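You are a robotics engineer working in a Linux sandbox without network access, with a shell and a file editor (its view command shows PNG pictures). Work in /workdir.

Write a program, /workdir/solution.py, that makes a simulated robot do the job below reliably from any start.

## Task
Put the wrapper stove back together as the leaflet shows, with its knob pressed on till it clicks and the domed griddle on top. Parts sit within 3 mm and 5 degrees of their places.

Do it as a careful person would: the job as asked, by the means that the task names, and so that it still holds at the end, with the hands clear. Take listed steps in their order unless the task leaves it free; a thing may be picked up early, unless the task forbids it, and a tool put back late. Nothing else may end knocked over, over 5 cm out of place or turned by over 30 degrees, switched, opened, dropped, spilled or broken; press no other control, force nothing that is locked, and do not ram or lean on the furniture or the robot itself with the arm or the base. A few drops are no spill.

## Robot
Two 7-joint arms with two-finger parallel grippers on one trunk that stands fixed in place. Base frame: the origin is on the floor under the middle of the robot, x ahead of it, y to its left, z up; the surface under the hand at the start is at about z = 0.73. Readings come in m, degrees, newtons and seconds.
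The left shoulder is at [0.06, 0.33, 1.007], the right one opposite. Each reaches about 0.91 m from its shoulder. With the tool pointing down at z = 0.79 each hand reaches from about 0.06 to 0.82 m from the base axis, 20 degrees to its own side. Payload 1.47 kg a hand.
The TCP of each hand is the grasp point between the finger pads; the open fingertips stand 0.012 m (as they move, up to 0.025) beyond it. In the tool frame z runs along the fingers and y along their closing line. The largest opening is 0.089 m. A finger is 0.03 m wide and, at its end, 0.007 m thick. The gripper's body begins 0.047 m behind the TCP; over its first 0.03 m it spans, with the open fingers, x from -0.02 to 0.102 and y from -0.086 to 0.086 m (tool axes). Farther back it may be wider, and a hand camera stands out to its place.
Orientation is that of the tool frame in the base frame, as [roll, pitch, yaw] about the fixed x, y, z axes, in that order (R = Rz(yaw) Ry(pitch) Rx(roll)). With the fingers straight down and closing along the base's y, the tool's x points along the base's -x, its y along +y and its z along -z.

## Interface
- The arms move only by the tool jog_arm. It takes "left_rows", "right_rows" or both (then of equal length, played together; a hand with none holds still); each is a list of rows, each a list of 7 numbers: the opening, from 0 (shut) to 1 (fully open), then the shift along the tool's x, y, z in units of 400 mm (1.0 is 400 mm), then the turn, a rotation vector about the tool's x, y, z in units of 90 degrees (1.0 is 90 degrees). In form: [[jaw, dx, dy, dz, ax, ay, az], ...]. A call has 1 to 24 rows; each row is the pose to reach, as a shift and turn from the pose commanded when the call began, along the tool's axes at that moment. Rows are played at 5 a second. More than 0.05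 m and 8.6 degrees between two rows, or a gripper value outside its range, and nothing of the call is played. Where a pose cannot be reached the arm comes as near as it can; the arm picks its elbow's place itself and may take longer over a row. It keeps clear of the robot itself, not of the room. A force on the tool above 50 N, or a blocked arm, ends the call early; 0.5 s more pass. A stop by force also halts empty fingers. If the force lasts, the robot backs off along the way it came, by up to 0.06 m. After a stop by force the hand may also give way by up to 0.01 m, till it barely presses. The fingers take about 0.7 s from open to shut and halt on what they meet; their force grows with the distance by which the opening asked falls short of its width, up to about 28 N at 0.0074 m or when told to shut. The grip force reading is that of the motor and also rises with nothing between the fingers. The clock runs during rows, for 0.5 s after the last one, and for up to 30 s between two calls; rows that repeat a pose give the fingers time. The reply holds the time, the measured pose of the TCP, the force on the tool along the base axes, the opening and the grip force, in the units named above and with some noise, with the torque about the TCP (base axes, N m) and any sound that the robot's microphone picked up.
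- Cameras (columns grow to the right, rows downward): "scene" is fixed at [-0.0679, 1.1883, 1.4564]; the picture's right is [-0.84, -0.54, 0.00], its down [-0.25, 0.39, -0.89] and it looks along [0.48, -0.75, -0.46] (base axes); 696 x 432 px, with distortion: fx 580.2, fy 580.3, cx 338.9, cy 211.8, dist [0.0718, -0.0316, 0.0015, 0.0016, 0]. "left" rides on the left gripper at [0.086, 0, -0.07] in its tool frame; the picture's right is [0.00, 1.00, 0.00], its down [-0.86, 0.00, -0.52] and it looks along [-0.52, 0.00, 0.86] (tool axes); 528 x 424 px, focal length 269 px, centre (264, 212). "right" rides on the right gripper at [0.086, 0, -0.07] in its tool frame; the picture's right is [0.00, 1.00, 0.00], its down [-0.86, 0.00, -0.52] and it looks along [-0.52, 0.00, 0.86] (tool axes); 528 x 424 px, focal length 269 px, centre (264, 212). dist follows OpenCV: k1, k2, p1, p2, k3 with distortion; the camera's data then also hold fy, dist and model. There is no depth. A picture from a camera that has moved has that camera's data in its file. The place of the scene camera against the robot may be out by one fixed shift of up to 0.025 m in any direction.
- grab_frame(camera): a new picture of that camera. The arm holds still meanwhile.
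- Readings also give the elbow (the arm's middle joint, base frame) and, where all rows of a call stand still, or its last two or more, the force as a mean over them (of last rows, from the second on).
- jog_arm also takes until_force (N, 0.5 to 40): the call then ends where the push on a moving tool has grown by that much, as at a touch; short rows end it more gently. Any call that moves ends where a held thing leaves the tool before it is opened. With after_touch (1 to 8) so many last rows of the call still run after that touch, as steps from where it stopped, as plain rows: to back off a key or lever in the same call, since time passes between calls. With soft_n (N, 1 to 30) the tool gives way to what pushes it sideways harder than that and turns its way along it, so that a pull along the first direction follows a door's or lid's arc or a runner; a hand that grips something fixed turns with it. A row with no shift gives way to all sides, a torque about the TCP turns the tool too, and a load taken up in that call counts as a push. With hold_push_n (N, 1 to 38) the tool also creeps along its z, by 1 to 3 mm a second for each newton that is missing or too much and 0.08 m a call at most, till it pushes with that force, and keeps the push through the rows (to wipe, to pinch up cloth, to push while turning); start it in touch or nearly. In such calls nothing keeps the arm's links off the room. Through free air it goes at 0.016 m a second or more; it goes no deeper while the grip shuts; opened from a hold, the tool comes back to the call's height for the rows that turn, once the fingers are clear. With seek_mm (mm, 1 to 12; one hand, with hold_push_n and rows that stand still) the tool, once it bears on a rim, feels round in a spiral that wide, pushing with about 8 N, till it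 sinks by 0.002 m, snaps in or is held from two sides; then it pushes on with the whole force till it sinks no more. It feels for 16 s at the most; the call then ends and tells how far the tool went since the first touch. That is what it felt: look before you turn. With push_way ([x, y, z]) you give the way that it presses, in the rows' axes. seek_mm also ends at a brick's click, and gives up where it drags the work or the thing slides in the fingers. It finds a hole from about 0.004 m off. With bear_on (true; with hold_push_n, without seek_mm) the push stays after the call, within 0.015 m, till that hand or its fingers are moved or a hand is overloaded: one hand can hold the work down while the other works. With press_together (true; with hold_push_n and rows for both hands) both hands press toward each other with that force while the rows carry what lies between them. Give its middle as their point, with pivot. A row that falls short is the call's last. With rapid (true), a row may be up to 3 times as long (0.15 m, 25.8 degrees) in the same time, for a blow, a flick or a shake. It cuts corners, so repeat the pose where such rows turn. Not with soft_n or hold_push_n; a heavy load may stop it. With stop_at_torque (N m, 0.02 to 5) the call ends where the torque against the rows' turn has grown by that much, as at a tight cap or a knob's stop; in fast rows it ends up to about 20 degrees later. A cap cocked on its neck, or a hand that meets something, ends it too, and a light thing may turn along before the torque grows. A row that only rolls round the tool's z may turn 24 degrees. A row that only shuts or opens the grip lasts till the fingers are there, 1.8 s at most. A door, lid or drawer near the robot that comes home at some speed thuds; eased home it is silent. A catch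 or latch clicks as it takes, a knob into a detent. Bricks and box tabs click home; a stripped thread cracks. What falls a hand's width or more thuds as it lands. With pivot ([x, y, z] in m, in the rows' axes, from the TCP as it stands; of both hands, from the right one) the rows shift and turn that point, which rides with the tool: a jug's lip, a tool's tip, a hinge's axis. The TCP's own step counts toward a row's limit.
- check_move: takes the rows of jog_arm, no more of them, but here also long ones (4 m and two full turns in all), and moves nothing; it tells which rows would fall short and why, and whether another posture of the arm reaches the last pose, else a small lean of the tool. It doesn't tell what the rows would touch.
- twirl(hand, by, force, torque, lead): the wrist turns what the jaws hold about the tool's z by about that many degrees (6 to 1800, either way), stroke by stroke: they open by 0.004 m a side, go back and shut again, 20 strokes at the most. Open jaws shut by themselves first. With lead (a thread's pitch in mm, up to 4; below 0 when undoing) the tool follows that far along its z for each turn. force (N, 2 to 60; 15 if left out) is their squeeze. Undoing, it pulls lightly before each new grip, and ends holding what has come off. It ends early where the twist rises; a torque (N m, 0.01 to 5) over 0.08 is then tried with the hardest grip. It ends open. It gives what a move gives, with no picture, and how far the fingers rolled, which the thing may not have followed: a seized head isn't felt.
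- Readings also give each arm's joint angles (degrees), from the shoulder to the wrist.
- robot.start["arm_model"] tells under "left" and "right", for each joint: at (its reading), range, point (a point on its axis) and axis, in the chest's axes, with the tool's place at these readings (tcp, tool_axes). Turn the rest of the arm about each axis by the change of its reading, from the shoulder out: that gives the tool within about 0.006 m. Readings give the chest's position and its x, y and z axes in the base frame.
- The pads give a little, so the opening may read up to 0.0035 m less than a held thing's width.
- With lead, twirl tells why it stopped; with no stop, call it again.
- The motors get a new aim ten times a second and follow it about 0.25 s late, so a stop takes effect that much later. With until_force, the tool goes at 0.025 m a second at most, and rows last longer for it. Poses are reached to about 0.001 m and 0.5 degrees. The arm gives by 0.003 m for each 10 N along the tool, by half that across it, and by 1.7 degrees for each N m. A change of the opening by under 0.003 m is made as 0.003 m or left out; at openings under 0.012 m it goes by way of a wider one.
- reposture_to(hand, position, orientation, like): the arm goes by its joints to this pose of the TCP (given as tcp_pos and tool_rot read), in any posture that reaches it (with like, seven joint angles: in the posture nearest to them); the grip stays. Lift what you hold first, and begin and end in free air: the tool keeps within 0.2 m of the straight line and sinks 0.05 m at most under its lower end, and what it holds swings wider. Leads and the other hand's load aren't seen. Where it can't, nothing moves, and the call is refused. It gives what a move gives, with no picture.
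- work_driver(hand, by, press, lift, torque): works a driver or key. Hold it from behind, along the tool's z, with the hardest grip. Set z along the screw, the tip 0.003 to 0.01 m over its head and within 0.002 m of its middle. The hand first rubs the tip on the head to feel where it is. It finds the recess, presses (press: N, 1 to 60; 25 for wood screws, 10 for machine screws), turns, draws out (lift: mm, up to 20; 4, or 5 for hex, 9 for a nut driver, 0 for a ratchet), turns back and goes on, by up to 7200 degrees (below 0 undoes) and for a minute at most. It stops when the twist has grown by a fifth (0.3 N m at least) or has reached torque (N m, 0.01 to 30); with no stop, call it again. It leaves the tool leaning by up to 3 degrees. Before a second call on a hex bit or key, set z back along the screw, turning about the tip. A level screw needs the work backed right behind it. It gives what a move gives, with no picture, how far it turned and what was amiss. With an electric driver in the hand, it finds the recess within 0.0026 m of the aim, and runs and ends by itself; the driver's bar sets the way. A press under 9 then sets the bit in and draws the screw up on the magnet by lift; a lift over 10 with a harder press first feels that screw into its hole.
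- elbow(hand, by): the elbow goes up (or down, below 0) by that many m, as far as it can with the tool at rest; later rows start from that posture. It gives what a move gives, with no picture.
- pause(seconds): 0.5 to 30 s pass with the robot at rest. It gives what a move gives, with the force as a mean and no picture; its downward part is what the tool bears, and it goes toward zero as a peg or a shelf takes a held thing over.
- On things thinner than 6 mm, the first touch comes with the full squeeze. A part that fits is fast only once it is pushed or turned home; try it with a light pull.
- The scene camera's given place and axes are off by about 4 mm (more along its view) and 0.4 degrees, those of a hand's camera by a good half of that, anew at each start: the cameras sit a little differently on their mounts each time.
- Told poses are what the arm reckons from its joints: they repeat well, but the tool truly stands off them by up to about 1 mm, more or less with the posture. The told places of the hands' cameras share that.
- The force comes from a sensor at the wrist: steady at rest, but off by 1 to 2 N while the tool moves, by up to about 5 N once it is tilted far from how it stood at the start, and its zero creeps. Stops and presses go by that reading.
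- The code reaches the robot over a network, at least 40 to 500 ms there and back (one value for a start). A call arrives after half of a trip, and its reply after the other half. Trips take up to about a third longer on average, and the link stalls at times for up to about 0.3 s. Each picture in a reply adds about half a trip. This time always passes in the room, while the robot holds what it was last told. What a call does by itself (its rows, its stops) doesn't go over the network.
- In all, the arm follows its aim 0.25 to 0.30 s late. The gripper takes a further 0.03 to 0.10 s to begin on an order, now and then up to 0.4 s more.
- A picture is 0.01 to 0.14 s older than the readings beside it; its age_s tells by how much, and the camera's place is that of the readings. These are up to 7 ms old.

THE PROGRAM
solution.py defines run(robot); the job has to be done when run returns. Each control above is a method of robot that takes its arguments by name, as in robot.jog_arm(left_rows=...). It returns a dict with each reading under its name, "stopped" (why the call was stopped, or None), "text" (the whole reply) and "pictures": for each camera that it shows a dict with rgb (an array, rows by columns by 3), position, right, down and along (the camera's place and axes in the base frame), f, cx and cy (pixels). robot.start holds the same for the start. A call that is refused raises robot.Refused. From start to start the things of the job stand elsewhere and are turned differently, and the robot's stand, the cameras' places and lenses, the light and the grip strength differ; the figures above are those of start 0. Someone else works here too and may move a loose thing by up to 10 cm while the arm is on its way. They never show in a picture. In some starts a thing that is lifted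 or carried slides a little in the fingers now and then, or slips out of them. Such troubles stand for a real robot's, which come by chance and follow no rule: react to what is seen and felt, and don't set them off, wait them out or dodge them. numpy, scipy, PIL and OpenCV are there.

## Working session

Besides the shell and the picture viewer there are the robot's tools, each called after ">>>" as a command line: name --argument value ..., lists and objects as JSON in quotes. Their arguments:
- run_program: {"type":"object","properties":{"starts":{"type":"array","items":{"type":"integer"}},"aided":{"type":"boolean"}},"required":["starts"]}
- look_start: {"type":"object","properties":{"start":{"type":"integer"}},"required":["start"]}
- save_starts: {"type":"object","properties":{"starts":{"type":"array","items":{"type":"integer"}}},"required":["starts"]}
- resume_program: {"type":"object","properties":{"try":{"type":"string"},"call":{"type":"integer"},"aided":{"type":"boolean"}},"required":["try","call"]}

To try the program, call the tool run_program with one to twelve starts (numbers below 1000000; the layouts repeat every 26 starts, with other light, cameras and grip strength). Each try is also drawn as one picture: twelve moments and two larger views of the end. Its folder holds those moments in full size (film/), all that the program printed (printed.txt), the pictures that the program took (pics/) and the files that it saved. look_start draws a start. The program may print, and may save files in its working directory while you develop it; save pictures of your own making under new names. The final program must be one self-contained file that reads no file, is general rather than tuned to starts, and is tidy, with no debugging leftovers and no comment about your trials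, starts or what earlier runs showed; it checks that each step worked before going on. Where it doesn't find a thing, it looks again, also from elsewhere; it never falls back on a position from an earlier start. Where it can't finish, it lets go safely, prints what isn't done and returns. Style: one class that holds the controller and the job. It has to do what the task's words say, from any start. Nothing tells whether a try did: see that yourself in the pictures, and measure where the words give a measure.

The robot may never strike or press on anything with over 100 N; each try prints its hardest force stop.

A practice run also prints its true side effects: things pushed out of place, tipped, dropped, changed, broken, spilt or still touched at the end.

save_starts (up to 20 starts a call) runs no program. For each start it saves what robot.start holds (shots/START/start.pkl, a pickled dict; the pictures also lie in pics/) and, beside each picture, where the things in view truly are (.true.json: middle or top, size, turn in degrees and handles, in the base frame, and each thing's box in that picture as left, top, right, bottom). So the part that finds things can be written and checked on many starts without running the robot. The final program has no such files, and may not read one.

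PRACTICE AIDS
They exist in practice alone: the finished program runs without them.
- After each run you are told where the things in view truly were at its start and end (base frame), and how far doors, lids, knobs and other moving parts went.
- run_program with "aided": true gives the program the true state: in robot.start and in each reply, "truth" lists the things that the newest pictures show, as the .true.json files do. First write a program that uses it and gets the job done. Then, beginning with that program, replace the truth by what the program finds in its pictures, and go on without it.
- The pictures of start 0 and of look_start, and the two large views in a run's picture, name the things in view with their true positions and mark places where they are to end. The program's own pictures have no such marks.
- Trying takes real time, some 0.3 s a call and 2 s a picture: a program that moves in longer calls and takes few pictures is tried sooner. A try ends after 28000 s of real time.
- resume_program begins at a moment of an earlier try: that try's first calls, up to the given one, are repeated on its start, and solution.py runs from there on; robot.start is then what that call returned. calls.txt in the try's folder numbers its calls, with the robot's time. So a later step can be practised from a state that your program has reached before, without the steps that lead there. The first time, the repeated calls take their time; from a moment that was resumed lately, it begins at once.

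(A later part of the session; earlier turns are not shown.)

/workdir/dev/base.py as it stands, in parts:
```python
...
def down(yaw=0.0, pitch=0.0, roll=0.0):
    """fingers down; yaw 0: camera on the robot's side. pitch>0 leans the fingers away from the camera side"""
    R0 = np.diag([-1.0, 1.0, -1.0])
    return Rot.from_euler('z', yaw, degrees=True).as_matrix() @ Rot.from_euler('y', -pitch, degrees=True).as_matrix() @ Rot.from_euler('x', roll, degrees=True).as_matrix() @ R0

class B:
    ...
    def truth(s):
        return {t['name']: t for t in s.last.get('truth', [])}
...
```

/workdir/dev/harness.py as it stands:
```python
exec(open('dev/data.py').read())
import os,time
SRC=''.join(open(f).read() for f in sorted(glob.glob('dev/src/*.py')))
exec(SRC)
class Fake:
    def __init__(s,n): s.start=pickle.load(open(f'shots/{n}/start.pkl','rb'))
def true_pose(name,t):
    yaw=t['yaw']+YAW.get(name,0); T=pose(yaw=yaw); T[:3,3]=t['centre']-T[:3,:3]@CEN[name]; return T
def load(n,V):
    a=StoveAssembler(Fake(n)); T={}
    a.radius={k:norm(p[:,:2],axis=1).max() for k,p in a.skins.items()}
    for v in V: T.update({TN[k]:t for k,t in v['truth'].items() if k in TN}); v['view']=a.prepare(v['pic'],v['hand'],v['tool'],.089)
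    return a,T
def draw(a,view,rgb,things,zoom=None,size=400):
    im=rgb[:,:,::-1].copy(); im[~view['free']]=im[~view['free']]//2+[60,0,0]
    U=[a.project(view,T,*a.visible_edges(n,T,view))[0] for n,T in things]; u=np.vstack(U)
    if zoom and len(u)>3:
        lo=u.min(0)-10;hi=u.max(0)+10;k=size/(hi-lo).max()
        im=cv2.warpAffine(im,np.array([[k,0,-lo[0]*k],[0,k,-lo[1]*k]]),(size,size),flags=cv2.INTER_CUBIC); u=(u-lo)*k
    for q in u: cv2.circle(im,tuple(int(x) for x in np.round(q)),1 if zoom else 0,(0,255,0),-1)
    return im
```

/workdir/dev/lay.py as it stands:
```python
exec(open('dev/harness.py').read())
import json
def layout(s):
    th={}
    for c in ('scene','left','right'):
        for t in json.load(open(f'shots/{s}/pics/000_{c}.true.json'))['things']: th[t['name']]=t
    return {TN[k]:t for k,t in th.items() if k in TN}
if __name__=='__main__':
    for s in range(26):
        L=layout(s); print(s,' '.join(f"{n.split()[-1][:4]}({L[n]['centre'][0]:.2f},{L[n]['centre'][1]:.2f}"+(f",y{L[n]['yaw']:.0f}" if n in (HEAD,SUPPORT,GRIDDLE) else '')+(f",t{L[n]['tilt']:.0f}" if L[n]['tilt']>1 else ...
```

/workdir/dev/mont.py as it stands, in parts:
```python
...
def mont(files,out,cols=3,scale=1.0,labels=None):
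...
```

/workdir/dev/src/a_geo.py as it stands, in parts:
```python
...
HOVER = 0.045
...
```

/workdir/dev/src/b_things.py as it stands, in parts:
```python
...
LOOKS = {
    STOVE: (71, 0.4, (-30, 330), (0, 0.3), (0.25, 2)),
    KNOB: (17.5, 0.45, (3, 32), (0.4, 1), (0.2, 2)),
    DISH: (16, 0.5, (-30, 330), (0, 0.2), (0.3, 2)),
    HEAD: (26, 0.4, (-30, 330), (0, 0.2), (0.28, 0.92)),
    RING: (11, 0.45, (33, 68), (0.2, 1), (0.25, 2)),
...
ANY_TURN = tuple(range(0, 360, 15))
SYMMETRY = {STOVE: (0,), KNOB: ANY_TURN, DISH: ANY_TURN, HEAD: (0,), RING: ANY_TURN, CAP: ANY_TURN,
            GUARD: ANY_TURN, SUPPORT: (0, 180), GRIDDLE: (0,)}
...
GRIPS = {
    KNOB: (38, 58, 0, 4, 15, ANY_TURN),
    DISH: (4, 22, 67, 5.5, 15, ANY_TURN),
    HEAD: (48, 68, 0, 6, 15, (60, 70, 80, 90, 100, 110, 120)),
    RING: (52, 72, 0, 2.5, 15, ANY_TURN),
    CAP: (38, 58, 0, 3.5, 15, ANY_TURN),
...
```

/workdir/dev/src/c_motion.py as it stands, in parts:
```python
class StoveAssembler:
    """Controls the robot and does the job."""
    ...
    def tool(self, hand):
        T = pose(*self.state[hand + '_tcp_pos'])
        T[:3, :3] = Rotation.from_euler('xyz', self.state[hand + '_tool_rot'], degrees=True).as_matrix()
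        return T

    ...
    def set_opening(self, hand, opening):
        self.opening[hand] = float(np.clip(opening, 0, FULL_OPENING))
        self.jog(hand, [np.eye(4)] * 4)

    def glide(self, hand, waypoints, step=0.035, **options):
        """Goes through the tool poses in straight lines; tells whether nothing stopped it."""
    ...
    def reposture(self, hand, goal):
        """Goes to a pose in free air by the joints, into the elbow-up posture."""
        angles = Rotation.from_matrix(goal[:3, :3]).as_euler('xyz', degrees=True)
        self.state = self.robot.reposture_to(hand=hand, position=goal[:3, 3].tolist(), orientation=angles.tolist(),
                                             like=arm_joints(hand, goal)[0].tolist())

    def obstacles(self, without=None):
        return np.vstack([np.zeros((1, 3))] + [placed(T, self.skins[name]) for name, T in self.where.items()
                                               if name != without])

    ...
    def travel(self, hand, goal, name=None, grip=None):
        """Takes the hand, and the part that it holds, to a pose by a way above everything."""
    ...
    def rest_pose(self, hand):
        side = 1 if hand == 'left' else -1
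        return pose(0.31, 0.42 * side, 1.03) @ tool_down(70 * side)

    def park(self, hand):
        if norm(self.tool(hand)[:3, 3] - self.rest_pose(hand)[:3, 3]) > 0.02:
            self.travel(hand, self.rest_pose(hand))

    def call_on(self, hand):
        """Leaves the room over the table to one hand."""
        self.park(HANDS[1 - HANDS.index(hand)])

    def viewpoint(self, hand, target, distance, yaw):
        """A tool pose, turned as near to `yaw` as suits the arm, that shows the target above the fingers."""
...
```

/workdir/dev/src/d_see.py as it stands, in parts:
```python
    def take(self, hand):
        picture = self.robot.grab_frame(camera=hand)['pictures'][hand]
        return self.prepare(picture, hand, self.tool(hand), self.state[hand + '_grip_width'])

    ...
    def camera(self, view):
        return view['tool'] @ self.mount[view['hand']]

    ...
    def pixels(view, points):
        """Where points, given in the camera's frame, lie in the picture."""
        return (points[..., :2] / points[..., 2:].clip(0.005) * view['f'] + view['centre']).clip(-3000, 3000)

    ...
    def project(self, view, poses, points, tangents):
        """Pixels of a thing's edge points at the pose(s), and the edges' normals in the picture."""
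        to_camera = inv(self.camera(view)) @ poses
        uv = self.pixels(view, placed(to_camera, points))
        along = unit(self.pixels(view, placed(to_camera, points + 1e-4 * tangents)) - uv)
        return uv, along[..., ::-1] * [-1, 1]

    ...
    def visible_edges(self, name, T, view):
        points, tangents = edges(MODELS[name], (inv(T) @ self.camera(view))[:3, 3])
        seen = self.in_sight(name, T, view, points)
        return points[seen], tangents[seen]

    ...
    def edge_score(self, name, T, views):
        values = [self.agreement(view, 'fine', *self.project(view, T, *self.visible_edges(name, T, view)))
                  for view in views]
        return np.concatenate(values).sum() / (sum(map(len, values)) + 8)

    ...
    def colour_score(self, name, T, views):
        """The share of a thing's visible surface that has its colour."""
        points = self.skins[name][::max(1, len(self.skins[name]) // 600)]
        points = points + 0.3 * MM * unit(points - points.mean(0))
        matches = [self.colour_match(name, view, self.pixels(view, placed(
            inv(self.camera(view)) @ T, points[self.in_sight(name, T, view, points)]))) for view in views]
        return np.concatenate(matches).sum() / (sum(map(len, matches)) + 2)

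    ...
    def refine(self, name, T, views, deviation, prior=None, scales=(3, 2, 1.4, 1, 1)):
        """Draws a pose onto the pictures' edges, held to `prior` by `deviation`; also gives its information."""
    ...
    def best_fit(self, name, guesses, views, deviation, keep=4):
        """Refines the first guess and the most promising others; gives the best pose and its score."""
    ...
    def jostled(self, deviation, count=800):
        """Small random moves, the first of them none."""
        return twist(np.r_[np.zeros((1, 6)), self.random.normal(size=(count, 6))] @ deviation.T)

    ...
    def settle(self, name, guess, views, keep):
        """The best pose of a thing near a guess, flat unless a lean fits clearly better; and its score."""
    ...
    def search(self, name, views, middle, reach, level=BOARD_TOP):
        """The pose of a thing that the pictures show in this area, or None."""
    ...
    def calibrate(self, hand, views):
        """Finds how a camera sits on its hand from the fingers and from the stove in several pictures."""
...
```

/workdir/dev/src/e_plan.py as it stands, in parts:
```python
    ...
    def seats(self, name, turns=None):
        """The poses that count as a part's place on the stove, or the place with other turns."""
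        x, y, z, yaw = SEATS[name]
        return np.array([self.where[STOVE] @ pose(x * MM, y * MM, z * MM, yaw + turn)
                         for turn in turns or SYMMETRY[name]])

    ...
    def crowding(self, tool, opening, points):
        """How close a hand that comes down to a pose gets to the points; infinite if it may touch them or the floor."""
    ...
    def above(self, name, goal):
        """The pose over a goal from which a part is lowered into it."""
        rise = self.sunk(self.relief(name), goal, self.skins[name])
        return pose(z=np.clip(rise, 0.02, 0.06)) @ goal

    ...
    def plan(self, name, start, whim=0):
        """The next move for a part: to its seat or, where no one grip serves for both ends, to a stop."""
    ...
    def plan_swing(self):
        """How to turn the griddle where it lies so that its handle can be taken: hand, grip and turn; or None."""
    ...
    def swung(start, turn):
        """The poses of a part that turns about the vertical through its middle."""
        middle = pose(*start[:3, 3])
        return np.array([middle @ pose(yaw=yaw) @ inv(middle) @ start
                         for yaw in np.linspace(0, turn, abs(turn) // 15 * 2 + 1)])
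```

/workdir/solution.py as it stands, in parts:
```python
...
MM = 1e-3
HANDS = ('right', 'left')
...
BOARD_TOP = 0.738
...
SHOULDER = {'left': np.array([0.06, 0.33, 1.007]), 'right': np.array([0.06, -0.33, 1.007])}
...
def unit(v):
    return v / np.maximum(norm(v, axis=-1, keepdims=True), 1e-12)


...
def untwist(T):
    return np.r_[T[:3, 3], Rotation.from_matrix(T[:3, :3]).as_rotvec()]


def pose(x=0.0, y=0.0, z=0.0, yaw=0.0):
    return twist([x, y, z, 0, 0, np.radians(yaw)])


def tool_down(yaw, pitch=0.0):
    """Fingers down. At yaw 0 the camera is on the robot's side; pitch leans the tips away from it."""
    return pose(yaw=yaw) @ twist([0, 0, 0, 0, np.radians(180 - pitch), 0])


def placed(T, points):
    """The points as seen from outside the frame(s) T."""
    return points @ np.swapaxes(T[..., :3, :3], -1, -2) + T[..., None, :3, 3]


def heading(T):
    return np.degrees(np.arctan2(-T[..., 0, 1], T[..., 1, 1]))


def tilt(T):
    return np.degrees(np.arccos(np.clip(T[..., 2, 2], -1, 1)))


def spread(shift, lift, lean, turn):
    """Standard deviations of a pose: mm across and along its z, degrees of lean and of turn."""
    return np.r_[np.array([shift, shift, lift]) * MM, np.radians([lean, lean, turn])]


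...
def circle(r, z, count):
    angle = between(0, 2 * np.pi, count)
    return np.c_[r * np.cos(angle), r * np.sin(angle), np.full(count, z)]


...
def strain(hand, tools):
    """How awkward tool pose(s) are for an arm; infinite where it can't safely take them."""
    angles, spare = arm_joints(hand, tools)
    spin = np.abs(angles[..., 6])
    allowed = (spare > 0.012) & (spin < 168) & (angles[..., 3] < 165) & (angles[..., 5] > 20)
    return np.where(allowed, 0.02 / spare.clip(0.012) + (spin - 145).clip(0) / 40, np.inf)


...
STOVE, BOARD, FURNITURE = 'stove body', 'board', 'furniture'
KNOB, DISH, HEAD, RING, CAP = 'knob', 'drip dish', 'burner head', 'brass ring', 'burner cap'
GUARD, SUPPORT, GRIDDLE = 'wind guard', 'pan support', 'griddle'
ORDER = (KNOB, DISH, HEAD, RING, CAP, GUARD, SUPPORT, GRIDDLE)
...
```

```bash
cd /workdir && cat > dev/src/f_look.py <<'E'

    # ------------------------------------------------------------------------------ looking

    def look_at(self, hand, point, distance, yaw):
        self.call_on(hand)
        self.travel(hand, self.viewpoint(hand, point, distance, yaw))
        return self.take(hand)

    def find_stove(self):
        """Looks over the table till the stove shows; gives that picture."""
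        self.reposture('left', self.rest_pose('left'))
        for x, y, yaw in ((0.50, -0.10, 0), (0.55, -0.02, -30), (0.55, -0.25, 40)):
            self.reposture('right', pose(x, y, 1.12) @ tool_down(yaw))
            view = self.take('right')
            stove = self.search(STOVE, [view], (0.6, 0), (0.25, 0.35))
            if stove is not None:
                self.where[STOVE] = self.where[FURNITURE] = pose(*stove[:2, 3], BOARD_TOP, heading(stove))
                return view
        raise RuntimeError('the stove is not to be seen')

    def survey(self, names, views=()):
        """Looks over the stove and the board with both hands and finds the parts in the pictures."""
        first, views = bool(views), list(views)
        for hand, side in (('left', 1), ('right', -1)):
            for offset, distance, yaw in (((0, 0, 0.066), 0.28, 30), ((-0.05, 0.33, 0), 0.42, 70),
                                          ((-0.04, 0.22, 0), 0.42, -90), ((0, 0, 0.066), 0.28, -75)):
                point = placed(self.where[STOVE], np.array([offset]) * [1, side, 1])[0]
                views.append(self.look_at(hand, point, distance, yaw * side + (0 if first else self.random.uniform(-40, 40))))
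            if first:
                self.calibrate(hand, [view for view in views if view['hand'] == hand])
        for name in sorted(names, key=self.radius.get, reverse=True):
            self.where.pop(name, None)
            self.seek(name, views, self.where[STOVE][:2, 3], (0.3, 0.65))

    def seek(self, name, views, middle, reach):
        """Searches the pictures for a part on the board and then on the stove; tells whether it was found."""
        T = self.search(name, views, middle, reach)
        for level in (0.069, 0.1, 0.132):
            if T is None:
                T = self.search(name, views, self.where[STOVE][:2, 3], (0.13, 0.13), BOARD_TOP + level)
        if T is not None:
            self.where[name] = T
        return T is not None

    def still_there(self, name, view):
        """Tells whether a new picture shows a part where it was, and if so makes its pose more exact."""
        last = self.where[name]
        T, _ = self.settle(name, last, [view], 2)
        if not self.convincing(name, T, [view]) or (self.views[name] and self.apart(name, T, last, view) > 0.005):
            self.views[name] = []
            return False
        self.views[name] = self.views[name][-2:] + [view]
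        self.where[name], _ = self.settle(name, T, self.views[name], 3)
        return True

    def apart(self, name, first, second, view):
        """How far two poses of a part lie apart across a camera's line of sight."""
        marks = [[0, 0, LOOKS[name][0] * MM]] + [[self.radius[name], 0, 0]] * (SYMMETRY[name] is not ANY_TURN)
        here, there = placed(first, np.array(marks)), placed(second, np.array(marks))
        return norm(np.cross(there - here, unit(here - self.camera(view)[:3, 3])), axis=1).max()

    def inspect(self, name):
        """Measures a part in two close pictures from different sides, searching for it if it has gone."""
        self.views[name] = []
        for _ in range(6):
            if name not in self.where:
                self.survey([part for part in ORDER[ORDER.index(name):]])
                continue
            middle = placed(self.where[name], self.skins[name]).mean(0)
            hand = min(HANDS, key=lambda h: norm(middle - SHOULDER[h]) + 0.15 * self.parked(h))
            yaw = heading(self.tool(hand))
            if self.views[name]:
                roll = self.state[hand + '_joint angles'][6] * (1 if hand == 'left' else -1)
                yaw -= 90 * np.sign(roll)
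            view = self.look_at(hand, middle, 0.17 + 0.8 * self.radius[name], yaw)
            if self.still_there(name, view):
                if len(self.views[name]) > 1:
                    return
            elif not self.seek(name, [view], middle[:2], (0.14, 0.14)):
                del self.where[name]
        raise RuntimeError(f'the {name} is not to be found')

    def seated(self, name):
        """Whether a part, as last measured, sits in its place."""
        errors = inv(self.seats(name)) @ self.where[name]
        error = errors[np.abs(heading(errors)).argmin()]
        turned = SYMMETRY[name] is not ANY_TURN and abs(heading(error)) > 3.5
        return (not turned and norm(error[:2, 3]) < 0.003 and abs(error[2, 3]) < 0.003
                and self.radius[name] * np.sin(np.radians(tilt(error))) < 0.003)
E
cat > dev/src/g_job.py <<'E'

    # ------------------------------------------------------------------------------ handling

    def lower(self, hand, goal, force, beyond=0.003):
        """Goes slowly down to a little beyond a tool pose or till it bears; gives how far above the pose it is."""
        self.glide(hand, [pose(z=-beyond) @ goal], 0.0015, until_force=force)
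        return self.tool(hand)[2, 3] - goal[2, 3]

    def rise(self, hand, height):
        self.move(hand, [pose(z=height) @ self.tool(hand)], 0.008)

    def holds(self, hand, width):
        return abs(self.state[hand + '_grip_width'] / MM - width) < 2.5

    def grasp(self, name, hand, grip, width, opening):
        """Comes down on a part, after a last look, and shuts the fingers on it."""
        self.call_on(hand)
        self.set_opening(hand, opening * MM)
        self.travel(hand, pose(z=HOVER) @ self.where[name] @ grip)
        last, view = self.where[name], self.take(hand)
        if not self.still_there(name, view):
            raise RuntimeError(f'the {name} has been moved')
        T, _ = self.refine(name, self.where[name], [view], spread(1.5, 0.2, 0.1, 0.5), scales=(1.4, 1))
        if SYMMETRY[name] is ANY_TURN:
            T = T @ pose(yaw=heading(last) - heading(T))
        self.where[name] = T
        self.move(hand, [pose(z=HOVER - 0.01) @ T @ grip], 0.01)
        self.glide(hand, [pose(z=0.012) @ T @ grip], 0.004, until_force=5)
        if self.state['stopped'] or self.lower(hand, T @ grip, 5, 0) > 0.0025:
            raise RuntimeError(f'the fingers met something on their way to the {name}')
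        self.set_opening(hand, 0)
        if not self.holds(hand, width):
            raise RuntimeError(f'the fingers missed the {name}')

    def measure(self, name, hand, grip, doubt):
        """From one picture: the grip that the hand truly has on a part, and how the stove stands off its pose."""
        if not self.holds(hand, GRIPS[name][0]):
            raise RuntimeError(f'the {name} has slipped')
        view, stove = self.take(hand), self.where[STOVE]
        guesses = view['tool'] @ inv(grip) @ self.jostled(spread((3, 0.2), 3, (0.5, 5), 4, grip))
        T, score = self.best_fit(name, guesses, [view], spread((1, 0.3), 0.7, (0.5, doubt), 4, grip))
        self.where[name] = T
        if not self.convincing(name, T, [view]):
            raise RuntimeError(f'the {name} is askew in the fingers')
        seen, _ = self.refine(STOVE, stove, [view], spread(1, 0.5, 0.1, 0.15), scales=(2, 1.4, 1, 1))
        return inv(T) @ view['tool'], seen @ inv(stove)

    def fit_in(self, name, hand, tool):
        """Lowers the held part by touch; tells whether it went all the way down."""
        if name != KNOB:
            return self.lower(hand, tool, 3) < 0.003
        return self.lower(hand, tool, 28, 0.005) < 0.002 and 'snap' in self.state['text']

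    def release(self, name, hand, opening):
        self.set_opening(hand, opening * MM)
        self.held = None
        self.rise(hand, HOVER)

    def carry(self, name, hand, grip, goal):
        """Takes a part and puts it down at the goal, feeling round for the way in if it is caught."""
        width, opening = GRIPS[name][:2]
        self.grasp(name, hand, grip, width, opening)
        self.held = name, hand, grip, self.where[name]
        doubt = 0.7 + 0.2 * tilt(self.where[name])
        self.rise(hand, HOVER)
        over = self.above(name, goal)
        self.travel(hand, over @ grip, name, grip)
        for x, y in [(0, 0), (0, 0)] + list(circle(1.5 * MM, 0, 5)[:, :2]):
            grip, shift = self.measure(name, hand, grip, doubt)
            aim = pose(x, y) @ shift @ goal @ grip
            if np.isinf(strain(hand, aim) + self.crowding(aim, width * MM, self.obstacles(name))):
                raise RuntimeError(f'the {name} has slid too far in the fingers')
            self.move(hand, [over @ inv(goal) @ aim], 0.004)
            if self.fit_in(name, hand, aim):
                self.where[name] = goal
                return self.release(name, hand, opening)
            self.move(hand, [over @ inv(goal) @ aim], 0.004)
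        raise RuntimeError(f'the {name} does not go in')

    def swing(self, hand, grip, turn):
        """Turns the griddle by its handle, its pan sliding where it lies."""
        self.grasp(GRIDDLE, hand, grip, 21.5, 45)
        arc = self.swung(self.where[GRIDDLE], turn)
        self.move(hand, pose(z=0.004) @ arc @ grip, 0.01)
        self.lower(hand, arc[-1] @ grip, 3, 0)
        self.where[GRIDDLE] = arc[-1]
        self.release(GRIDDLE, hand, 45)

    def let_go(self):
        """Puts back what is still held, opens the fingers and lifts the hands clear."""
        if self.held and self.state[self.held[1] + '_grip_width'] > 0.002:
            name, hand, grip, origin = self.held
            self.travel(hand, self.above(name, origin) @ grip, name, grip)
            self.lower(hand, origin @ grip, 3)
            self.where[name] = origin
            self.release(name, hand, GRIPS[name][1])
        self.held = None
        for hand in HANDS:
            if not self.parked(hand):
                self.set_opening(hand, self.state[hand + '_grip_width'] + 0.016)
                self.rise(hand, 0.02)

    # ------------------------------------------------------------------------------ the job

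    def install(self, name):
        """Moves a part till it is seen to sit in its place, starting afresh whenever a step fails."""
        setbacks = 0
        for _ in range(10):
            self.inspect(name)
            if self.seated(name):
                return
            move = self.plan(name, self.where[name], setbacks)
            turning = self.plan_swing() if move is None and name == GRIDDLE else None
            if move is None and turning is None:
                raise RuntimeError(f'the {name} lies where no hand can take it')
            try:
                if move:
                    self.carry(name, *move[1:])
                else:
                    self.swing(*turning)
            except RuntimeError as setback:
                print(f'Starting afresh: {setback}.')
                setbacks += 1
                self.let_go()
        raise RuntimeError(f'the {name} would not go into its place')

    def assemble(self):
        to_do = list(ORDER)
        try:
            self.survey(ORDER, [self.find_stove()])
            while to_do:
                self.install(to_do[0])
                to_do.pop(0)
            print('The stove is put together.')
        except (RuntimeError, self.robot.Refused) as trouble:
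            print(f'Giving up: {trouble}. Not in place: {", ".join(to_do)}.')
        try:
            self.let_go()
            for hand in HANDS:
                self.park(hand)
        except (RuntimeError, self.robot.Refused) as trouble:
            print(f'The hands could not be taken back: {trouble}.')


def run(robot):
    StoveAssembler(robot).assemble()
E
python3 - <<'E'
C='/workdir/dev/src/c_motion.py'
s=open(C).read()
s=s.replace('''    def park(self, hand):
        if norm(self.tool(hand)[:3, 3] - self.rest_pose(hand)[:3, 3]) > 0.02:
''','''    def parked(self, hand):
        return norm(self.tool(hand)[:3, 3] - self.rest_pose(hand)[:3, 3]) < 0.02

    def park(self, hand):
        if not self.parked(hand):
''')
open(C,'w').write(s)
E
cat > dev/dbg.py <<'E'


import pickle, time, traceback
np.set_printoptions(precision=1, suppress=True, linewidth=200)
TN={'gas knob':'knob','drip dish':'drip dish','burner head':'burner head','brass flame ring':'brass ring','burner cap':'burner cap','red wind guard':'wind guard','pan support':'pan support','domed wrapper griddle':'griddle','stove body':'stove body'}
CEN={'knob':(0,0,.010),'drip dish':(0,0,.008),'burner head':(-.0075,0,.023),'brass ring':(0,0,.0055),'burner cap':(0,0,.008),'wind guard':(0,0,.018),'pan support':(0,0,.039),'griddle':(.0525,0,.014),'stove body':(-.010,0,.05)}
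YAW={'burner head':90,'stove body':90,'pan support':0,'griddle':0}
class Spy:
    def __init__(s, r): s.r = r; s.start = r.start; s.Refused = r.Refused; s.n = 0; s.truth = {}; s.log = open('log.txt', 'w')
    def __getattr__(s, k):
        def f(**kw):
            s.n += 1; o = getattr(s.r, k)(**kw)
            if k == 'grab_frame': s.truth = {TN[t['name']]: t for t in o.get('truth', []) if t['name'] in TN}
            h = [l for l in o['text'].split('\n') if l.startswith('heard')]
            if h or o.get('stopped'): print('      call', s.n, (o.get('stopped') or '')[:150], h, file=s.log)
            return o
        return f
class Dbg(StoveAssembler):
    def __init__(s, robot):
        super().__init__(Spy(robot)); s.rec = []; s.ev = []
    def P(s, *a): print(f"[{s.robot.n} t{s.state['t']:.0f} p{len(s.rec)-1}]", *a, file=s.robot.log, flush=True)
    def err(s, name, T):
        t = s.robot.truth.get(name)
        if t is None: return np.full(5, np.nan)
        e = (T[:3, :3] @ CEN[name] + T[:3, 3] - t['centre']) * 1e3; per = 180 if name == SUPPORT else 360
        return np.r_[e, tilt(T) - t['tilt'], (heading(T) - t['yaw'] - YAW[name] + per / 2) % per - per / 2 if name in YAW else 0]
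    def prepare(s, picture, hand, tool, opening):
        v = super().prepare(picture, hand, tool, opening); v['id'] = len(s.rec)
        s.rec.append(dict(pic={**picture, 'rgb': cv2.imencode('.png', picture['rgb'])[1]}, hand=hand, tool=tool, opening=opening, truth=dict(s.robot.truth), where=dict(s.where), mount=dict(s.mount), call=s.robot.n)); return v
    def survey(s, names, views=()):
        super().survey(names, views); s.P('survey', {n: s.where[n][:3, 3].round(3).tolist() if n in s.where else None for n in names}, 'stove', s.err(STOVE, s.where[STOVE]))
    def still_there(s, name, view):
        last = s.where[name]; ok = super().still_there(name, view); T = s.where[name]
        s.ev.append(('see', name, view['id'], ok, last, T, [v['id'] for v in s.views[name]]))
        s.P('  see', name, view['hand'], ok, f'sc {s.edge_score(name, T, [view]):.2f} col {s.colour_score(name, T, [view]):.2f} tilt {tilt(T):.0f} z {T[2,3]*1e3:.1f} err', s.err(name, T)); return ok
    def seek(s, name, views, middle, reach):
        ok = super().seek(name, views, middle, reach)
        if len(views) < 3 or not ok: s.P('  seek', name, ok, s.err(name, s.where[name]) if ok else '')
        return ok
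    def seated(s, name):
        ok = super().seated(name); e = inv(s.seats(name)[0]) @ s.where[name]; t = s.robot.truth.get(name)
        if norm(e[:3, 3]) < .05:
            tr = ''
            if t and STOVE in s.robot.truth:
                Z = pose(*np.add(s.robot.truth[STOVE]['centre'][:2], [.01, 0]), BOARD_TOP) @ inv(s.where[STOVE]) @ s.seats(name)[0]
                tr = ('TRUE off', -s.err(name, Z))
            s.P('  seated', name, ok, e[:3, 3] * 1e3, f'tilt {tilt(e):.1f} yaw {heading(e):.1f}', *tr)
        return ok
    def carry(s, name, hand, grip, goal):
        s.P('CARRY', name, hand, f'yaw {heading(s.where[name] @ grip):.0f}>{heading(goal @ grip):.0f} pitch {180 - tilt(grip):.0f}', (s.where[name][:3, 3] * 1e3).round(), '>', (goal[:3, 3] * 1e3).round()); super().carry(name, hand, grip, goal)
    def swing(s, hand, grip, turn):
        s.P('SWING', hand, turn, f'pitch {180 - tilt(grip):.0f}'); super().swing(hand, grip, turn)
    def measure(s, name, hand, grip, doubt):
        try: g, shift = super().measure(name, hand, grip, doubt)
        except RuntimeError:
            s.ev.append(('held', name, len(s.rec) - 1, False, grip, None, None)); s.P('  held?', name, s.err(name, s.where[name])); raise
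        d = untwist(inv(g) @ grip); T = s.where[name]; S = shift @ s.where[STOVE]
        s.ev.append(('held', name, len(s.rec) - 1, True, grip, T, S))
        s.P('  held', name, 'slide', d[:3] * 1e3, np.degrees(d[3:]), f'sc {s.lastsc:.2f} err', s.err(name, T), 'stove', s.err(STOVE, S), 'rel', (s.err(name, T) - s.err(STOVE, S))[:2]); return g, shift
    def convincing(s, name, T, views):
        s.lastsc = s.edge_score(name, T, views); return super().convincing(name, T, views)
    def lower(s, hand, goal, force, beyond=0.003):
        g = super().lower(hand, goal, force, beyond); s.P(f'  lower gap {g*1e3:.1f} xy', (s.tool(hand) - goal)[:2, 3] * 1e3, 'F', s.state[hand + '_contact_force'], 'w', s.state[hand + '_grip_width']); return g
    def let_go(s):
        s.P('LETGO', traceback.format_exc().strip().split('\n')[-1]); super().let_go()
def run(robot):
    s = Dbg(robot)
    try: s.assemble()
    finally:
        s.P('END', time.process_time()); pickle.dump((s.rec, s.ev), open('rec.pkl', 'wb'))
E
cat > dev/build.sh <<'E'
#!/bin/sh
cd /workdir
if [ "$1" = dbg ]; then cat dev/src/*.py dev/dbg.py > solution.py; else cat dev/src/*.py > solution.py; fi
python3 -m pyflakes solution.py 2>/dev/null | head; python3 -c "import ast;ast.parse(open('solution.py').read())"
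E
chmod +x dev/build.sh; dev/build.sh dbg; (python3 dev/t7.py 0 01234567 > dev/t7.out 2>&1 &)
```

```text
(no output)
```

>>> run_program --starts '[0]' --aided true

```text
start 0: the program ran to its end; ended at 490 s after 188 calls; force stops 0; side effects: none; picture: runs/011_start0/film.png
truly, at the start (base frame, m): drip dish middle [0.505, 0.244, 0.746], turned -90.0 degrees; burner head middle [0.61, -0.163, 0.761], turned 111.0 degrees; brass flame ring middle [0.441, -0.079, 0.743], turned -159.0 degrees; burner cap middle [0.508, -0.328, 0.746], turned 96.0 degrees; red wind guard middle [0.453, 0.464, 0.754], turned -112.0 degrees; pan support middle [0.748, 0.416, 0.777], turned -174.0 degrees; domed wrapper griddle middle [0.696, -0.371, 0.753], turned -173.0 degrees; gas knob middle [0.464, 0.095, 0.748], turned -29.0 degrees; stove body middle [0.628, 0.037, 0.788], turned -90.0 degrees; white prep board middle [0.595, 0.037, 0.734], turned -90.0 degrees
truly, at the end (base frame, m): drip dish middle [0.506, 0.244, 0.746], turned -90.0 degrees; burner head middle [0.611, -0.163, 0.761], turned 111.0 degrees; brass flame ring middle [0.442, -0.078, 0.743], turned -159.0 degrees; burner cap middle [0.509, -0.328, 0.746], turned 96.0 degrees; red wind guard middle [0.453, 0.465, 0.754], turned -111.0 degrees; pan support middle [0.749, 0.416, 0.777], turned -174.0 degrees; domed wrapper griddle middle [0.697, -0.371, 0.753], turned -173.0 degrees; gas knob middle [0.545, -0.044, 0.816], turned -67.0 degrees
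Starting afresh: the knob is askew in the fingers.
Starting afresh: the right arm was stopped: stopped in row 4 (right hand): the held thing left the tool; the commanded pose is now the measured one.
Starting afresh: the knob does not go in.
Starting afresh: the knob is askew in the fingers.
Starting afresh: the knob has slipped.
Giving up: the right arm was stopped: stopped in row 4 (right hand): the held thing left the tool; the commanded pose is now the measured one. Not in place: knob, drip dish, burner head, brass ring, burner cap, wind guard, pan support, griddle.
```

```bash
cd /workdir && cat runs/011_start0/log.txt | cut -c1-220; cat > dev/rp.py <<'E'
exec(open('dev/harness.py').read())
class Run:
    def __init__(s,d):
        s.rec,s.ev=pickle.load(open(f'runs/{d}/rec.pkl','rb')); s.a=StoveAssembler(Fake(0)); s.cache={}; s.d=d
    def view(s,i):
        r=s.rec[i]; a=s.a
        m=s.rec[max(i,10) if len(s.rec)>10 else -1]['mount']; a.mount=dict(m)
        if i not in s.cache:
            s.cache[i]=a.prepare({**r['pic'],'rgb':s.rgb(i)},r['hand'],r['tool'],r['opening'])
        return s.cache[i]
    def rgb(s,i): return cv2.imdecode(s.rec[i]['pic']['rgb'],1)
    def at(s,i):
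        v=s.view(i); s.a.where=dict(s.rec[i]['where']); return v
    def show(s,i,things=(),zoom=None,size=400):
        v=s.at(i)
        for n,T in things: s.a.where[n]=T
        return draw(s.a,v,s.rgb(i),things,zoom,size) if things else s.rgb(i)[:,:,::-1].copy()
E
python3 - <<'E'
exec(open('dev/rp.py').read())
R=Run('011_start0'); ims=[];lab=[]
for e in R.ev:
    if e[0]=='held':
        T=e[5] if e[3] else R.rec[e[2]]['tool']@inv(e[4])
        ims.append(R.show(e[2],[(e[1],T)]+([(STOVE,e[6])] if e[3] else []))); lab.append(f'{e[2]} {e[3]}')
mont(ims[:6],'pics/m.png',3,1,lab)
E
```

```text
[26 t69 p8] survey {'knob': [0.464, 0.094, 0.738], 'drip dish': [0.505, 0.244, 0.738], 'burner head': [0.602, -0.168, 0.738], 'brass ring': [0.441, -0.08, 0.738], 'burner cap': [0.506, -0.332, 0.735], 'wind guard': [0.45
[28 t103 p9]   see knob right True sc 0.82 col 0.71 tilt 4 z 732.8 err [ 0.7  1.2 -5.2  4.4  0. ]
[30 t108 p10]   see knob right True sc 0.75 col 0.62 tilt 6 z 736.3 err [-0.2 -0.3 -1.8  5.6  0. ]
[30 t108 p10] CARRY knob right yaw 0>-15 pitch 0 [463.  94. 736.] > [541. -43. 806.]
[35 t124 p11]   see knob right True sc 0.56 col 0.67 tilt 7 z 736.3 err [-0.5 -1.1 -1.7  6.8  0. ]
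[38 t132 p11]   lower gap -0.3 xy [-0.3  0.1] F [0.0, 0.3, 0.0] w 0.0579
[42 t141 p12]   held? knob [ 1.5 -1.3 -2.2  0.1  0. ]
[42 t141 p12] LETGO RuntimeError: the knob is askew in the fingers
      call 45 stopped in row 21 (right hand): the force on the tool changed by as much as was asked; the commanded pose now lies on the row's line, as far along as  []
[45 t156 p12]   lower gap -0.2 xy [-0.4 -0.2] F [0.0, 0.0, 0.0] w 0.0384
[51 t166 p13]   see knob right True sc 0.72 col 0.55 tilt 0 z 738.0 err [-1.8 -1.5  0.   0.   0. ]
[53 t170 p14]   see knob right True sc 0.81 col 0.61 tilt 7 z 735.1 err [-0.3 -1.9 -3.   7.2  0. ]
[53 t170 p14] CARRY knob right yaw -15>-45 pitch 8 [464.  92. 735.] > [541. -43. 806.]
[56 t182 p15]   see knob right True sc 0.72 col 0.65 tilt 5 z 736.3 err [ 0.7 -1.8 -1.7  5.5  0. ]
[59 t190 p15]   lower gap 0.2 xy [ 0.4 -0. ] F [0.2, 0.0, 0.3] w 0.0582
[63 t198 p16]   held knob slide [-0.8  0.2  0.8] [-0.1  1.1  2.4] sc 0.59 err [ 0.7 -2.6 -1.9 -3.7  0. ] stove [ 0.3 -1.6 -1.3  0.1  0.1] rel [ 0.4 -1. ]
[65 t206 p16]   lower gap 0.1 xy [ 0.8 -0.3] F [-3.1, -1.8, 9.2] w 0.0378
[67 t209 p17]   held knob slide [-0.2 -0.  -0.4] [-0.1  0.5 -0.5] sc 0.63 err [ 1.  -2.4 -2.5 -3.5  0. ] stove [ 1.  -1.2 -1.6  0.   0.1] rel [-0.  -1.2]
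[69 t216 p17]   lower gap 0.6 xy [ 0.2 -0.5] F [-3.5, -4.4, 11.1] w 0.0378
[71 t218 p18]   held knob slide [-0.  -0.  -0.1] [-0.1  0.3 -0.1] sc 0.63 err [ 0.6 -1.7 -2.3 -3.7  0. ] stove [ 0.6 -1.2 -1.6  0.   0.1] rel [ 0.  -0.5]
[73 t226 p18]   lower gap -0.2 xy [-0.3 -1.2] F [-6.0, -5.0, 10.6] w 0.0371
[75 t228 p19]   held knob slide [ 0.1 -0.  -0.3] [ 0.1 -0.2  0.8] sc 0.64 err [ 1.2 -1.9 -2.3 -3.5  0. ] stove [ 0.8 -1.2 -1.6  0.   0.1] rel [ 0.4 -0.7]
      call 77 stopped in row 22 (right hand): the force on the tool changed by as much as was asked; the commanded pose now lies on the row's line, as far along as  ['heard: snap']
[77 t236 p19]   lower gap 2.8 xy [-0.7 -1.9] F [-0.5, -0.4, -11.6] w 0.0378
[79 t238 p20]   held knob slide [ 0.2 -0.1  0.6] [0.2 1.1 2.6] sc 0.48 err [ 0.2 -1.5 -1.7 -5.3  0. ] stove [  1.7  -2.8 -14.8  -7.    0.1] rel [-1.5  1.2]
[81 t246 p20]   lower gap 0.4 xy [-2.4 -5.7] F [-10.7, -10.1, 0.9] w 0.0371
[83 t248 p21]   held knob slide [-1.1  0.4  2.9] [0.4 3.6 6. ] sc 0.53 err [-0.1 -1.7 -1.7  0.1  0. ] stove [ 4.4 -1.2 -9.9 -4.   0. ] rel [-4.5 -0.5]
[85 t256 p21]   lower gap 2.1 xy [-2.1 -5.7] F [-10.8, -11.0, 4.6] w 0.0371
[87 t258 p22]   held knob slide [-1.1 -0.   3.9] [ 0.1  3.1 -0.3] sc 0.51 err [-0.2 -1.8 -1.  -0.3  0. ] stove [ 3.   0.4 -8.  -4.  -0.9] rel [-3.2 -2.2]
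      call 88 stopped in row 4 (right hand): the held thing left the tool; the commanded pose is now the measured one []
[88 t261 p22] LETGO RuntimeError: the right arm was stopped: stopped in row 4 (right hand): the held thing left the tool; the commanded pose is now the measured one
[92 t267 p23]   see knob right True sc 0.80 col 0.61 tilt 8 z 802.9 err [ 0.4 -1.3 -3.2  8.   0. ]
[94 t272 p24]   see knob right True sc 0.78 col 0.61 tilt 7 z 803.2 err [-0.  -1.2 -2.9  6.7  0. ]
[94 t272 p24]   seated knob False [ 2.1 -5.5 -2.8] tilt 6.7 yaw -30.9 TRUE off [ 2. -3. -0. -0. -0.]
[94 t272 p24] CARRY knob right yaw 74>75 pitch 8 [543. -48. 803.] > [541. -43. 806.]
[99 t286 p25]   see knob right True sc 0.71 col 0.58 tilt 5 z 805.3 err [ 0.5 -0.4 -0.8  5.3  0. ]
[102 t294 p25]   lower gap 0.1 xy [ 0.4 -0.2] F [-0.3, 0.0, -0.3] w 0.0579
[106 t299 p26]   held knob slide [-3.6 -0.1  6.4] [-0.1 -0.8 -4.1] sc 0.49 err [ 1.2  3.9 -6.1 -6.8  0. ] stove [  5.9   4.3 -15.   -7.   -2.8] rel [-4.7 -0.4]
[108 t307 p26]   lower gap -4.6 xy [-1.1 -1.8] F [-8.8, -7.4, -5.2] w 0.0381
[110 t309 p27]   held knob slide [-0.7  0.2  0.2] [-0.6  3.2  5.6] sc 0.50 err [ 1.6  3.9 -5.7 -6.7  0. ] stove [  2.2   0.1 -18.8  -9.   -1.9] rel [-0.6  3.8]
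[112 t317 p27]   lower gap -4.4 xy [-3.6 -6.8] F [-7.0, -7.6, -7.1] w 0.0381
[114 t320 p28]   held knob slide [-1.7  0.1 -2.9] [-0.  11.2 -0.7] sc 0.54 err [-0.5 -0.  -1.1  2.9  0. ] stove [  2.9   1.2 -15.8  -8.   -2.9] rel [-3.4 -1.3]
[116 t327 p28]   lower gap -1.4 xy [-1.3 -1.5] F [-11.7, -8.5, -1.6] w 0.0381
[118 t330 p29]   held knob slide [-1.6  0.1 -0. ] [0.2 9.2 2.7] sc 0.59 err [-0.7 -1.  -1.   2.2  0. ] stove [  1.3  -3.4 -12.5  -6.   -1.9] rel [-2.   2.4]
[121 t338 p29]   lower gap -2.1 xy [-3.7 -1.8] F [-21.5, -14.1, 10.8] w 0.0378
[123 t341 p30]   held knob slide [ 0.  -0.1 -1.7] [-0.7  5.6  0.5] sc 0.57 err [-0.5  0.2 -0.9 -0.9  0. ] stove [ -3.3  -6.1 -10.9  -6.   -2.9] rel [2.8 6.3]
[125 t349 p30]   lower gap 0.3 xy [-2.  -6.8] F [-8.4, -10.2, 2.3] w 0.0371
[127 t351 p31]   held knob slide [-1.6 -0.1  3.2] [1.3 5.6 0.3] sc 0.56 err [-0.4  1.6 -0.9  0.8  0. ] stove [ 3.7 -1.5 -9.9 -5.  -0.9] rel [-4.   3.1]
[129 t359 p31]   lower gap 0.6 xy [-3.1 -4.5] F [-8.2, -5.2, 0.7] w 0.0371
[131 t362 p32]   held knob slide [ 0.6 -0.2  0.6] [0.1 3.6 0.2] sc 0.69 err [ 0.4  0.9 -0.4 -1.1  0. ] stove [ 3.5  1.  -9.9 -5.  -1.9] rel [-3.1 -0.2]
[133 t369 p32]   lower gap 0.7 xy [-1.9 -4.5] F [-8.2, -5.9, 1.4] w 0.0371
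[134 t372 p32] LETGO RuntimeError: the knob does not go in
      call 136 stopped in row 3 (right hand): the force on the tool changed by as much as was asked; the commanded pose now lies on the row's line, as far along as t []
[136 t376 p32]   lower gap 27.7 xy [-0.2 -1.5] F [-2.4, -1.9, -8.8] w 0.0371
[142 t385 p33]   see knob right True sc 0.77 col 0.55 tilt 7 z 802.8 err [-0.2 -0.7 -3.2  6.6  0. ]
[144 t390 p34]   see knob right True sc 0.69 col 0.68 tilt 7 z 803.7 err [-0.6 -0.8 -2.4  7.2  0. ]
[144 t390 p34]   seated knob False [ -4.9 -13.7  -2.3] tilt 7.2 yaw -30.7 TRUE off [ 4. -4. -0. -0. -0.]
[144 t390 p34] CARRY knob right yaw -16>-15 pitch 0 [536. -57. 804.] > [541. -43. 806.]
[149 t405 p35]   see knob right True sc 0.66 col 0.65 tilt 6 z 804.8 err [-0.  -0.6 -1.3  5.9  0. ]
[152 t413 p35]   lower gap -0.0 xy [0.3 0.2] F [-0.4, 0.4, -0.1] w 0.0579
[156 t419 p36]   held? knob [-2.  -0.8 -1.5 -0.6  0. ]
[156 t419 p36] LETGO RuntimeError: the knob is askew in the fingers
      call 158 stopped in row 4 (right hand): the force on the tool changed by as much as was asked; the commanded pose now lies on the row's line, as far along as t []
[158 t423 p36]   lower gap 28.7 xy [2.5 3.3] F [-0.6, 0.0, -10.5] w 0.0371
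[164 t433 p37]   see knob right True sc 0.76 col 0.55 tilt 6 z 804.1 err [ 0.2 -1.4 -1.9  6.4  0. ]
[166 t438 p38]   see knob right True sc 0.78 col 0.58 tilt 6 z 804.3 err [ 0.1 -1.3 -1.8  6.3  0. ]
[166 t438 p38]   seated knob False [-14.3 -13.4  -1.7] tilt 6.3 yaw -30.2 TRUE off [ 1. -1. -0. -0. -0.]
[166 t438 p38] CARRY knob right yaw -75>-90 pitch 8 [527. -56. 804.] > [541. -43. 806.]
[169 t445 p39]   see knob right True sc 0.75 col 0.77 tilt 6 z 804.0 err [ 0.3 -1.3 -2.   5.8  0. ]
[172 t452 p39]   lower gap 1.0 xy [-0.2 -0.3] F [-0.6, 0.3, -0.2] w 0.0579
[176 t459 p40]   held knob slide [-0.3 -0.1  6. ] [ 0.  -4.9  6.9] sc 0.57 err [-0.4 -3.5 -4.6 -2.   0. ] stove [  4.    4.5 -14.2  -8.    2.1] rel [-4.4 -8. ]
[178 t466 p40]   lower gap -2.9 xy [-0.   1.1] F [-11.4, -7.5, -2.2] w 0.0378
[180 t469 p41]   held knob slide [ 1.3 -0.1  2.4] [ 0.2 -6.5 -1.4] sc 0.61 err [-0.6 -3.5 -4.2 -2.2  0. ] stove [ -1.7  -4.4 -15.9  -8.   -0.9] rel [1.1 0.9]
[183 t478 p41]   lower gap -2.1 xy [-2.9 -1.9] F [-17.8, -10.4, 4.6] w 0.0378
[184 t480 p41]   held? knob [-0.6 -3.5 -4.2 -2.2  0. ]
[184 t480 p41] LETGO RuntimeError: the knob has slipped
      call 185 stopped in row 4 (right hand): the held thing left the tool; the commanded pose is now the measured one []
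[185 t482 p41] LETGO NoneType: None
[188 t490 p41] END 73.379705633
```

View /workdir/pics/m.png

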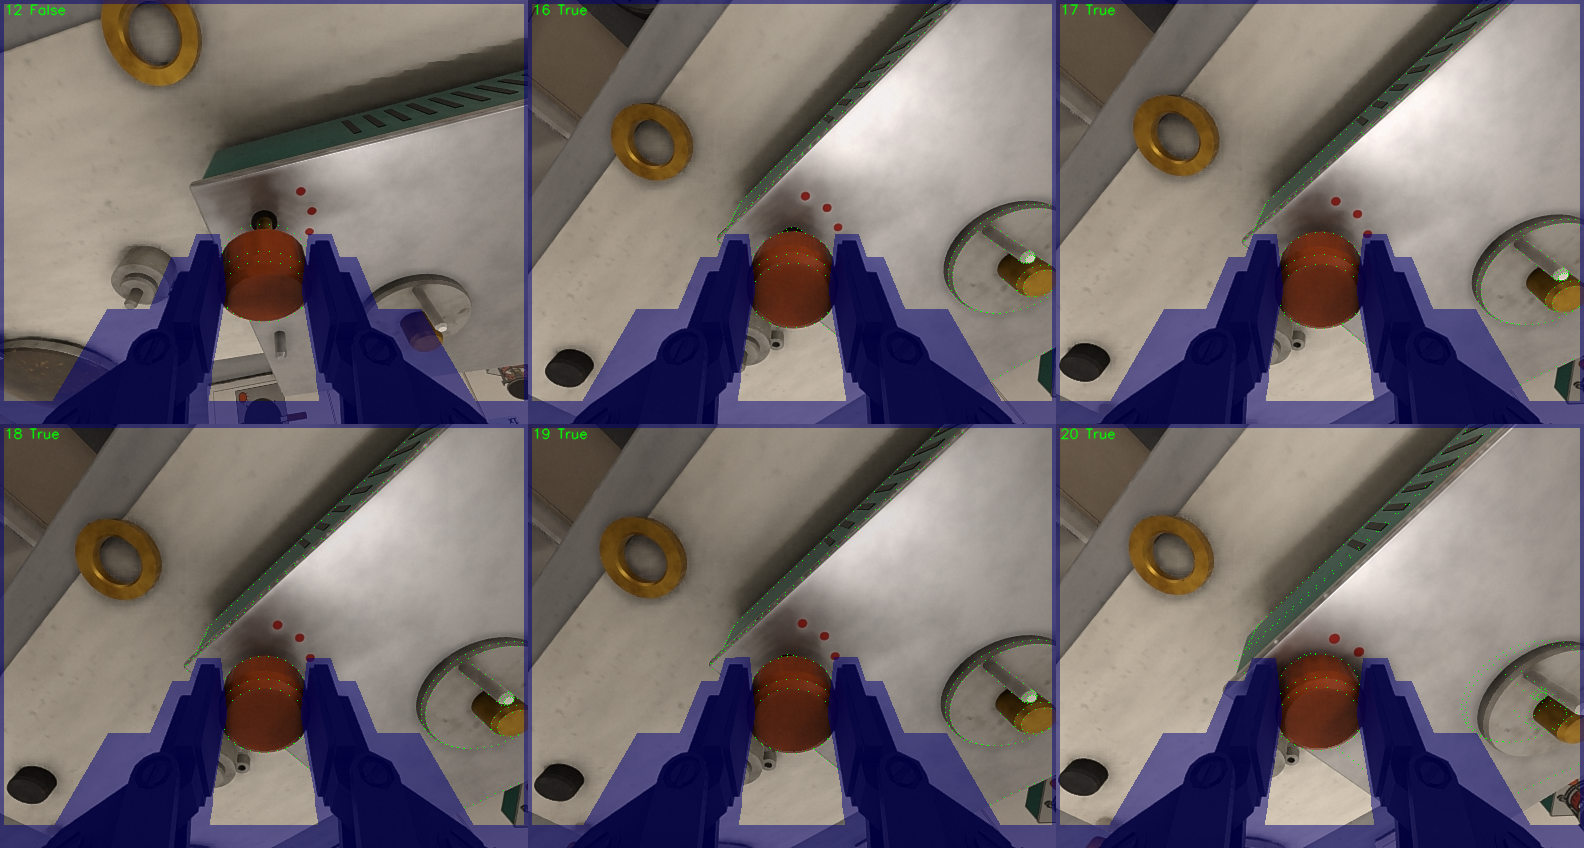

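```bash
cd /workdir && python3 - <<'E'
exec(open('dev/rp.py').read())
R=Run('011_start0'); ims=[];lab=[]
for i in (9,10,11,12,13,15,16,24):
    t=R.rec[i]['truth'][KNOB]; T=true_pose(KNOB,t); v=R.at(i)
    u=R.a.pixels(v,placed(inv(R.a.camera(v))@T,R.a.skins[KNOB])); lo=u.min(0)-6;hi=u.max(0)+6;k=390/(hi-lo).max()
    im=cv2.warpAffine(R.rgb(i)[:,:,::-1],np.array([[k,0,-lo[0]*k],[0,k,-lo[1]*k]]),(390,390),flags=cv2.INTER_CUBIC)
    im=(255*(im/255.)**.6).astype(np.uint8)
    for q in (R.a.project(v,T,*R.a.visible_edges(KNOB,T,v))[0]-lo)*k: cv2.circle(im,tuple(int(x) for x in np.round(q)),1,(0,255,0),-1)
    ims.append(im); lab.append(f"{i} {t['centre']} {t['size']}")
mont(ims,'pics/m.png',4,1,lab)
E
cat dev/t7.out | cut -c1-200
```

```text
0 griddle 5.3s r c2.1 yaw-83>-75 pitch0 goal[0.64 0.04 0.87] | l c2.1 yaw-75>180 pitch0 goal[0.64 0.04 0.87]
1 pan support 0.3s l c5.9 yaw-124>135 pitch22 goal[ 0.69 -0.11  0.8 ]
1 griddle 1.3s r c4.4 yaw157>75 pitch0 goal[ 0.69 -0.11  0.87] | l c3.3 yaw-105>180 pitch8 goal[ 0.69 -0.11  0.87]
2 griddle 0.3s r c2.6 yaw81>180 pitch8 goal[ 0.59 -0.06  0.87]
3 burner head 0.8s r c6.2 yaw119>-150 pitch15 goal[0.64 0.04 0.81]
3 griddle 1.8s r c5.6 yaw104>-120 pitch15 goal[0.64 0.04 0.87] | l c1.8 yaw-120>180 pitch0 goal[0.64 0.04 0.87]
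4 griddle 0.4s r c3.0 yaw-74>180 pitch8 goal[ 0.64 -0.11  0.87]
5 griddle 0.6s r c2.3 yaw76>180 pitch0 goal[ 0.59 -0.16  0.87]
6 griddle 0.4s r c3.6 yaw-90>180 pitch8 goal[ 0.59 -0.01  0.87]
7 griddle 4.1s SWING r -60 pitch15 | r c3.4 yaw169>-0 pitch8 goal[ 0.64 -0.11  0.87]
8 griddle 15.1s SWING r -90 pitch15 | r c2.6 yaw142>90 pitch0 goal[ 0.64 -0.01  0.87] | l c2.1 yaw-90>180 pitch0 goal[ 0.64 -0.01  0.87]
9 griddle 0.1s r c3.3 yaw172>180 pitch15 goal[ 0.69 -0.11  0.87]
10 griddle 0.3s r c2.4 yaw-176>180 pitch8 goal[ 0.64 -0.11  0.87]
11 burner head 0.6s r c5.9 yaw58>-30 pitch22 goal[ 0.69 -0.01  0.81]
11 griddle 9.1s SWING r -90 pitch15 | r c3.6 yaw179>90 pitch0 goal[ 0.69 -0.01  0.87] | l c2.6 yaw-90>180 pitch8 goal[ 0.69 -0.01  0.87]
12 griddle 0.5s r c3.1 yaw120>-0 pitch8 goal[ 0.64 -0.11  0.87]
13 griddle 5.9s SWING r -150 pitch30 | r c3.9 yaw161>120 pitch8 goal[ 0.64 -0.16  0.87] | r c2.6 yaw-60>180 pitch8 goal[ 0.64 -0.16  0.87]
14 griddle 5.5s SWING r -60 pitch30 | r c4.6 yaw158>75 pitch8 goal[ 0.69 -0.11  0.87] | l c3.3 yaw-105>180 pitch8 goal[ 0.69 -0.11  0.87]
15 griddle 2.3s r c2.5 yaw38>75 pitch0 goal[ 0.69 -0.01  0.87] | l c2.4 yaw-105>180 pitch8 goal[ 0.69 -0.01  0.87]
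16 griddle 0.4s r c2.2 yaw20>180 pitch0 goal[ 0.59 -0.11  0.87]
17 griddle 0.3s r c3.5 yaw-159>-0 pitch8 goal[ 0.59 -0.01  0.87]
18 burner head 1.5s r c5.8 yaw48>10 pitch15 goal[ 0.64 -0.06  0.81]
18 griddle 0.1s r c4.3 yaw165>-0 pitch8 goal[ 0.64 -0.06  0.87]
19 griddle 0.2s r c3.9 yaw-90>180 pitch15 goal[ 0.69 -0.11  0.87]
20 burner head 0.7s r c7.9 yaw126>150 pitch22 goal[ 0.69 -0.06  0.81]
20 griddle 12.5s SWING r 120 pitch15 | r c2.9 yaw-152>-120 pitch8 goal[ 0.69 -0.06  0.87] | l c2.5 yaw-120>180 pitch8 goal[ 0.69 -0.06  0.87]
21 griddle 0.3s r c1.7 yaw152>180 pitch0 goal[ 0.59 -0.16  0.87]
22 pan support 0.2s l c5.8 yaw-147>135 pitch22 goal[ 0.69 -0.11  0.8 ]
22 griddle 5.9s SWING r -60 pitch30 | r c4.4 yaw153>75 pitch0 goal[ 0.69 -0.11  0.87] | l c3.3 yaw-105>180 pitch8 goal[ 0.69 -0.11  0.87]
23 griddle 0.1s r c3.2 yaw-179>180 pitch15 goal[ 0.64 -0.06  0.87]
24 griddle 0.3s r c3.7 yaw112>-0 pitch15 goal[ 0.64 -0.06  0.87]
25 griddle 4.0s r c3.7 yaw36>-105 pitch8 goal[ 0.64 -0.01  0.87] | l c1.9 yaw-105>180 pitch0 goal[ 0.64 -0.01  0.87]
```

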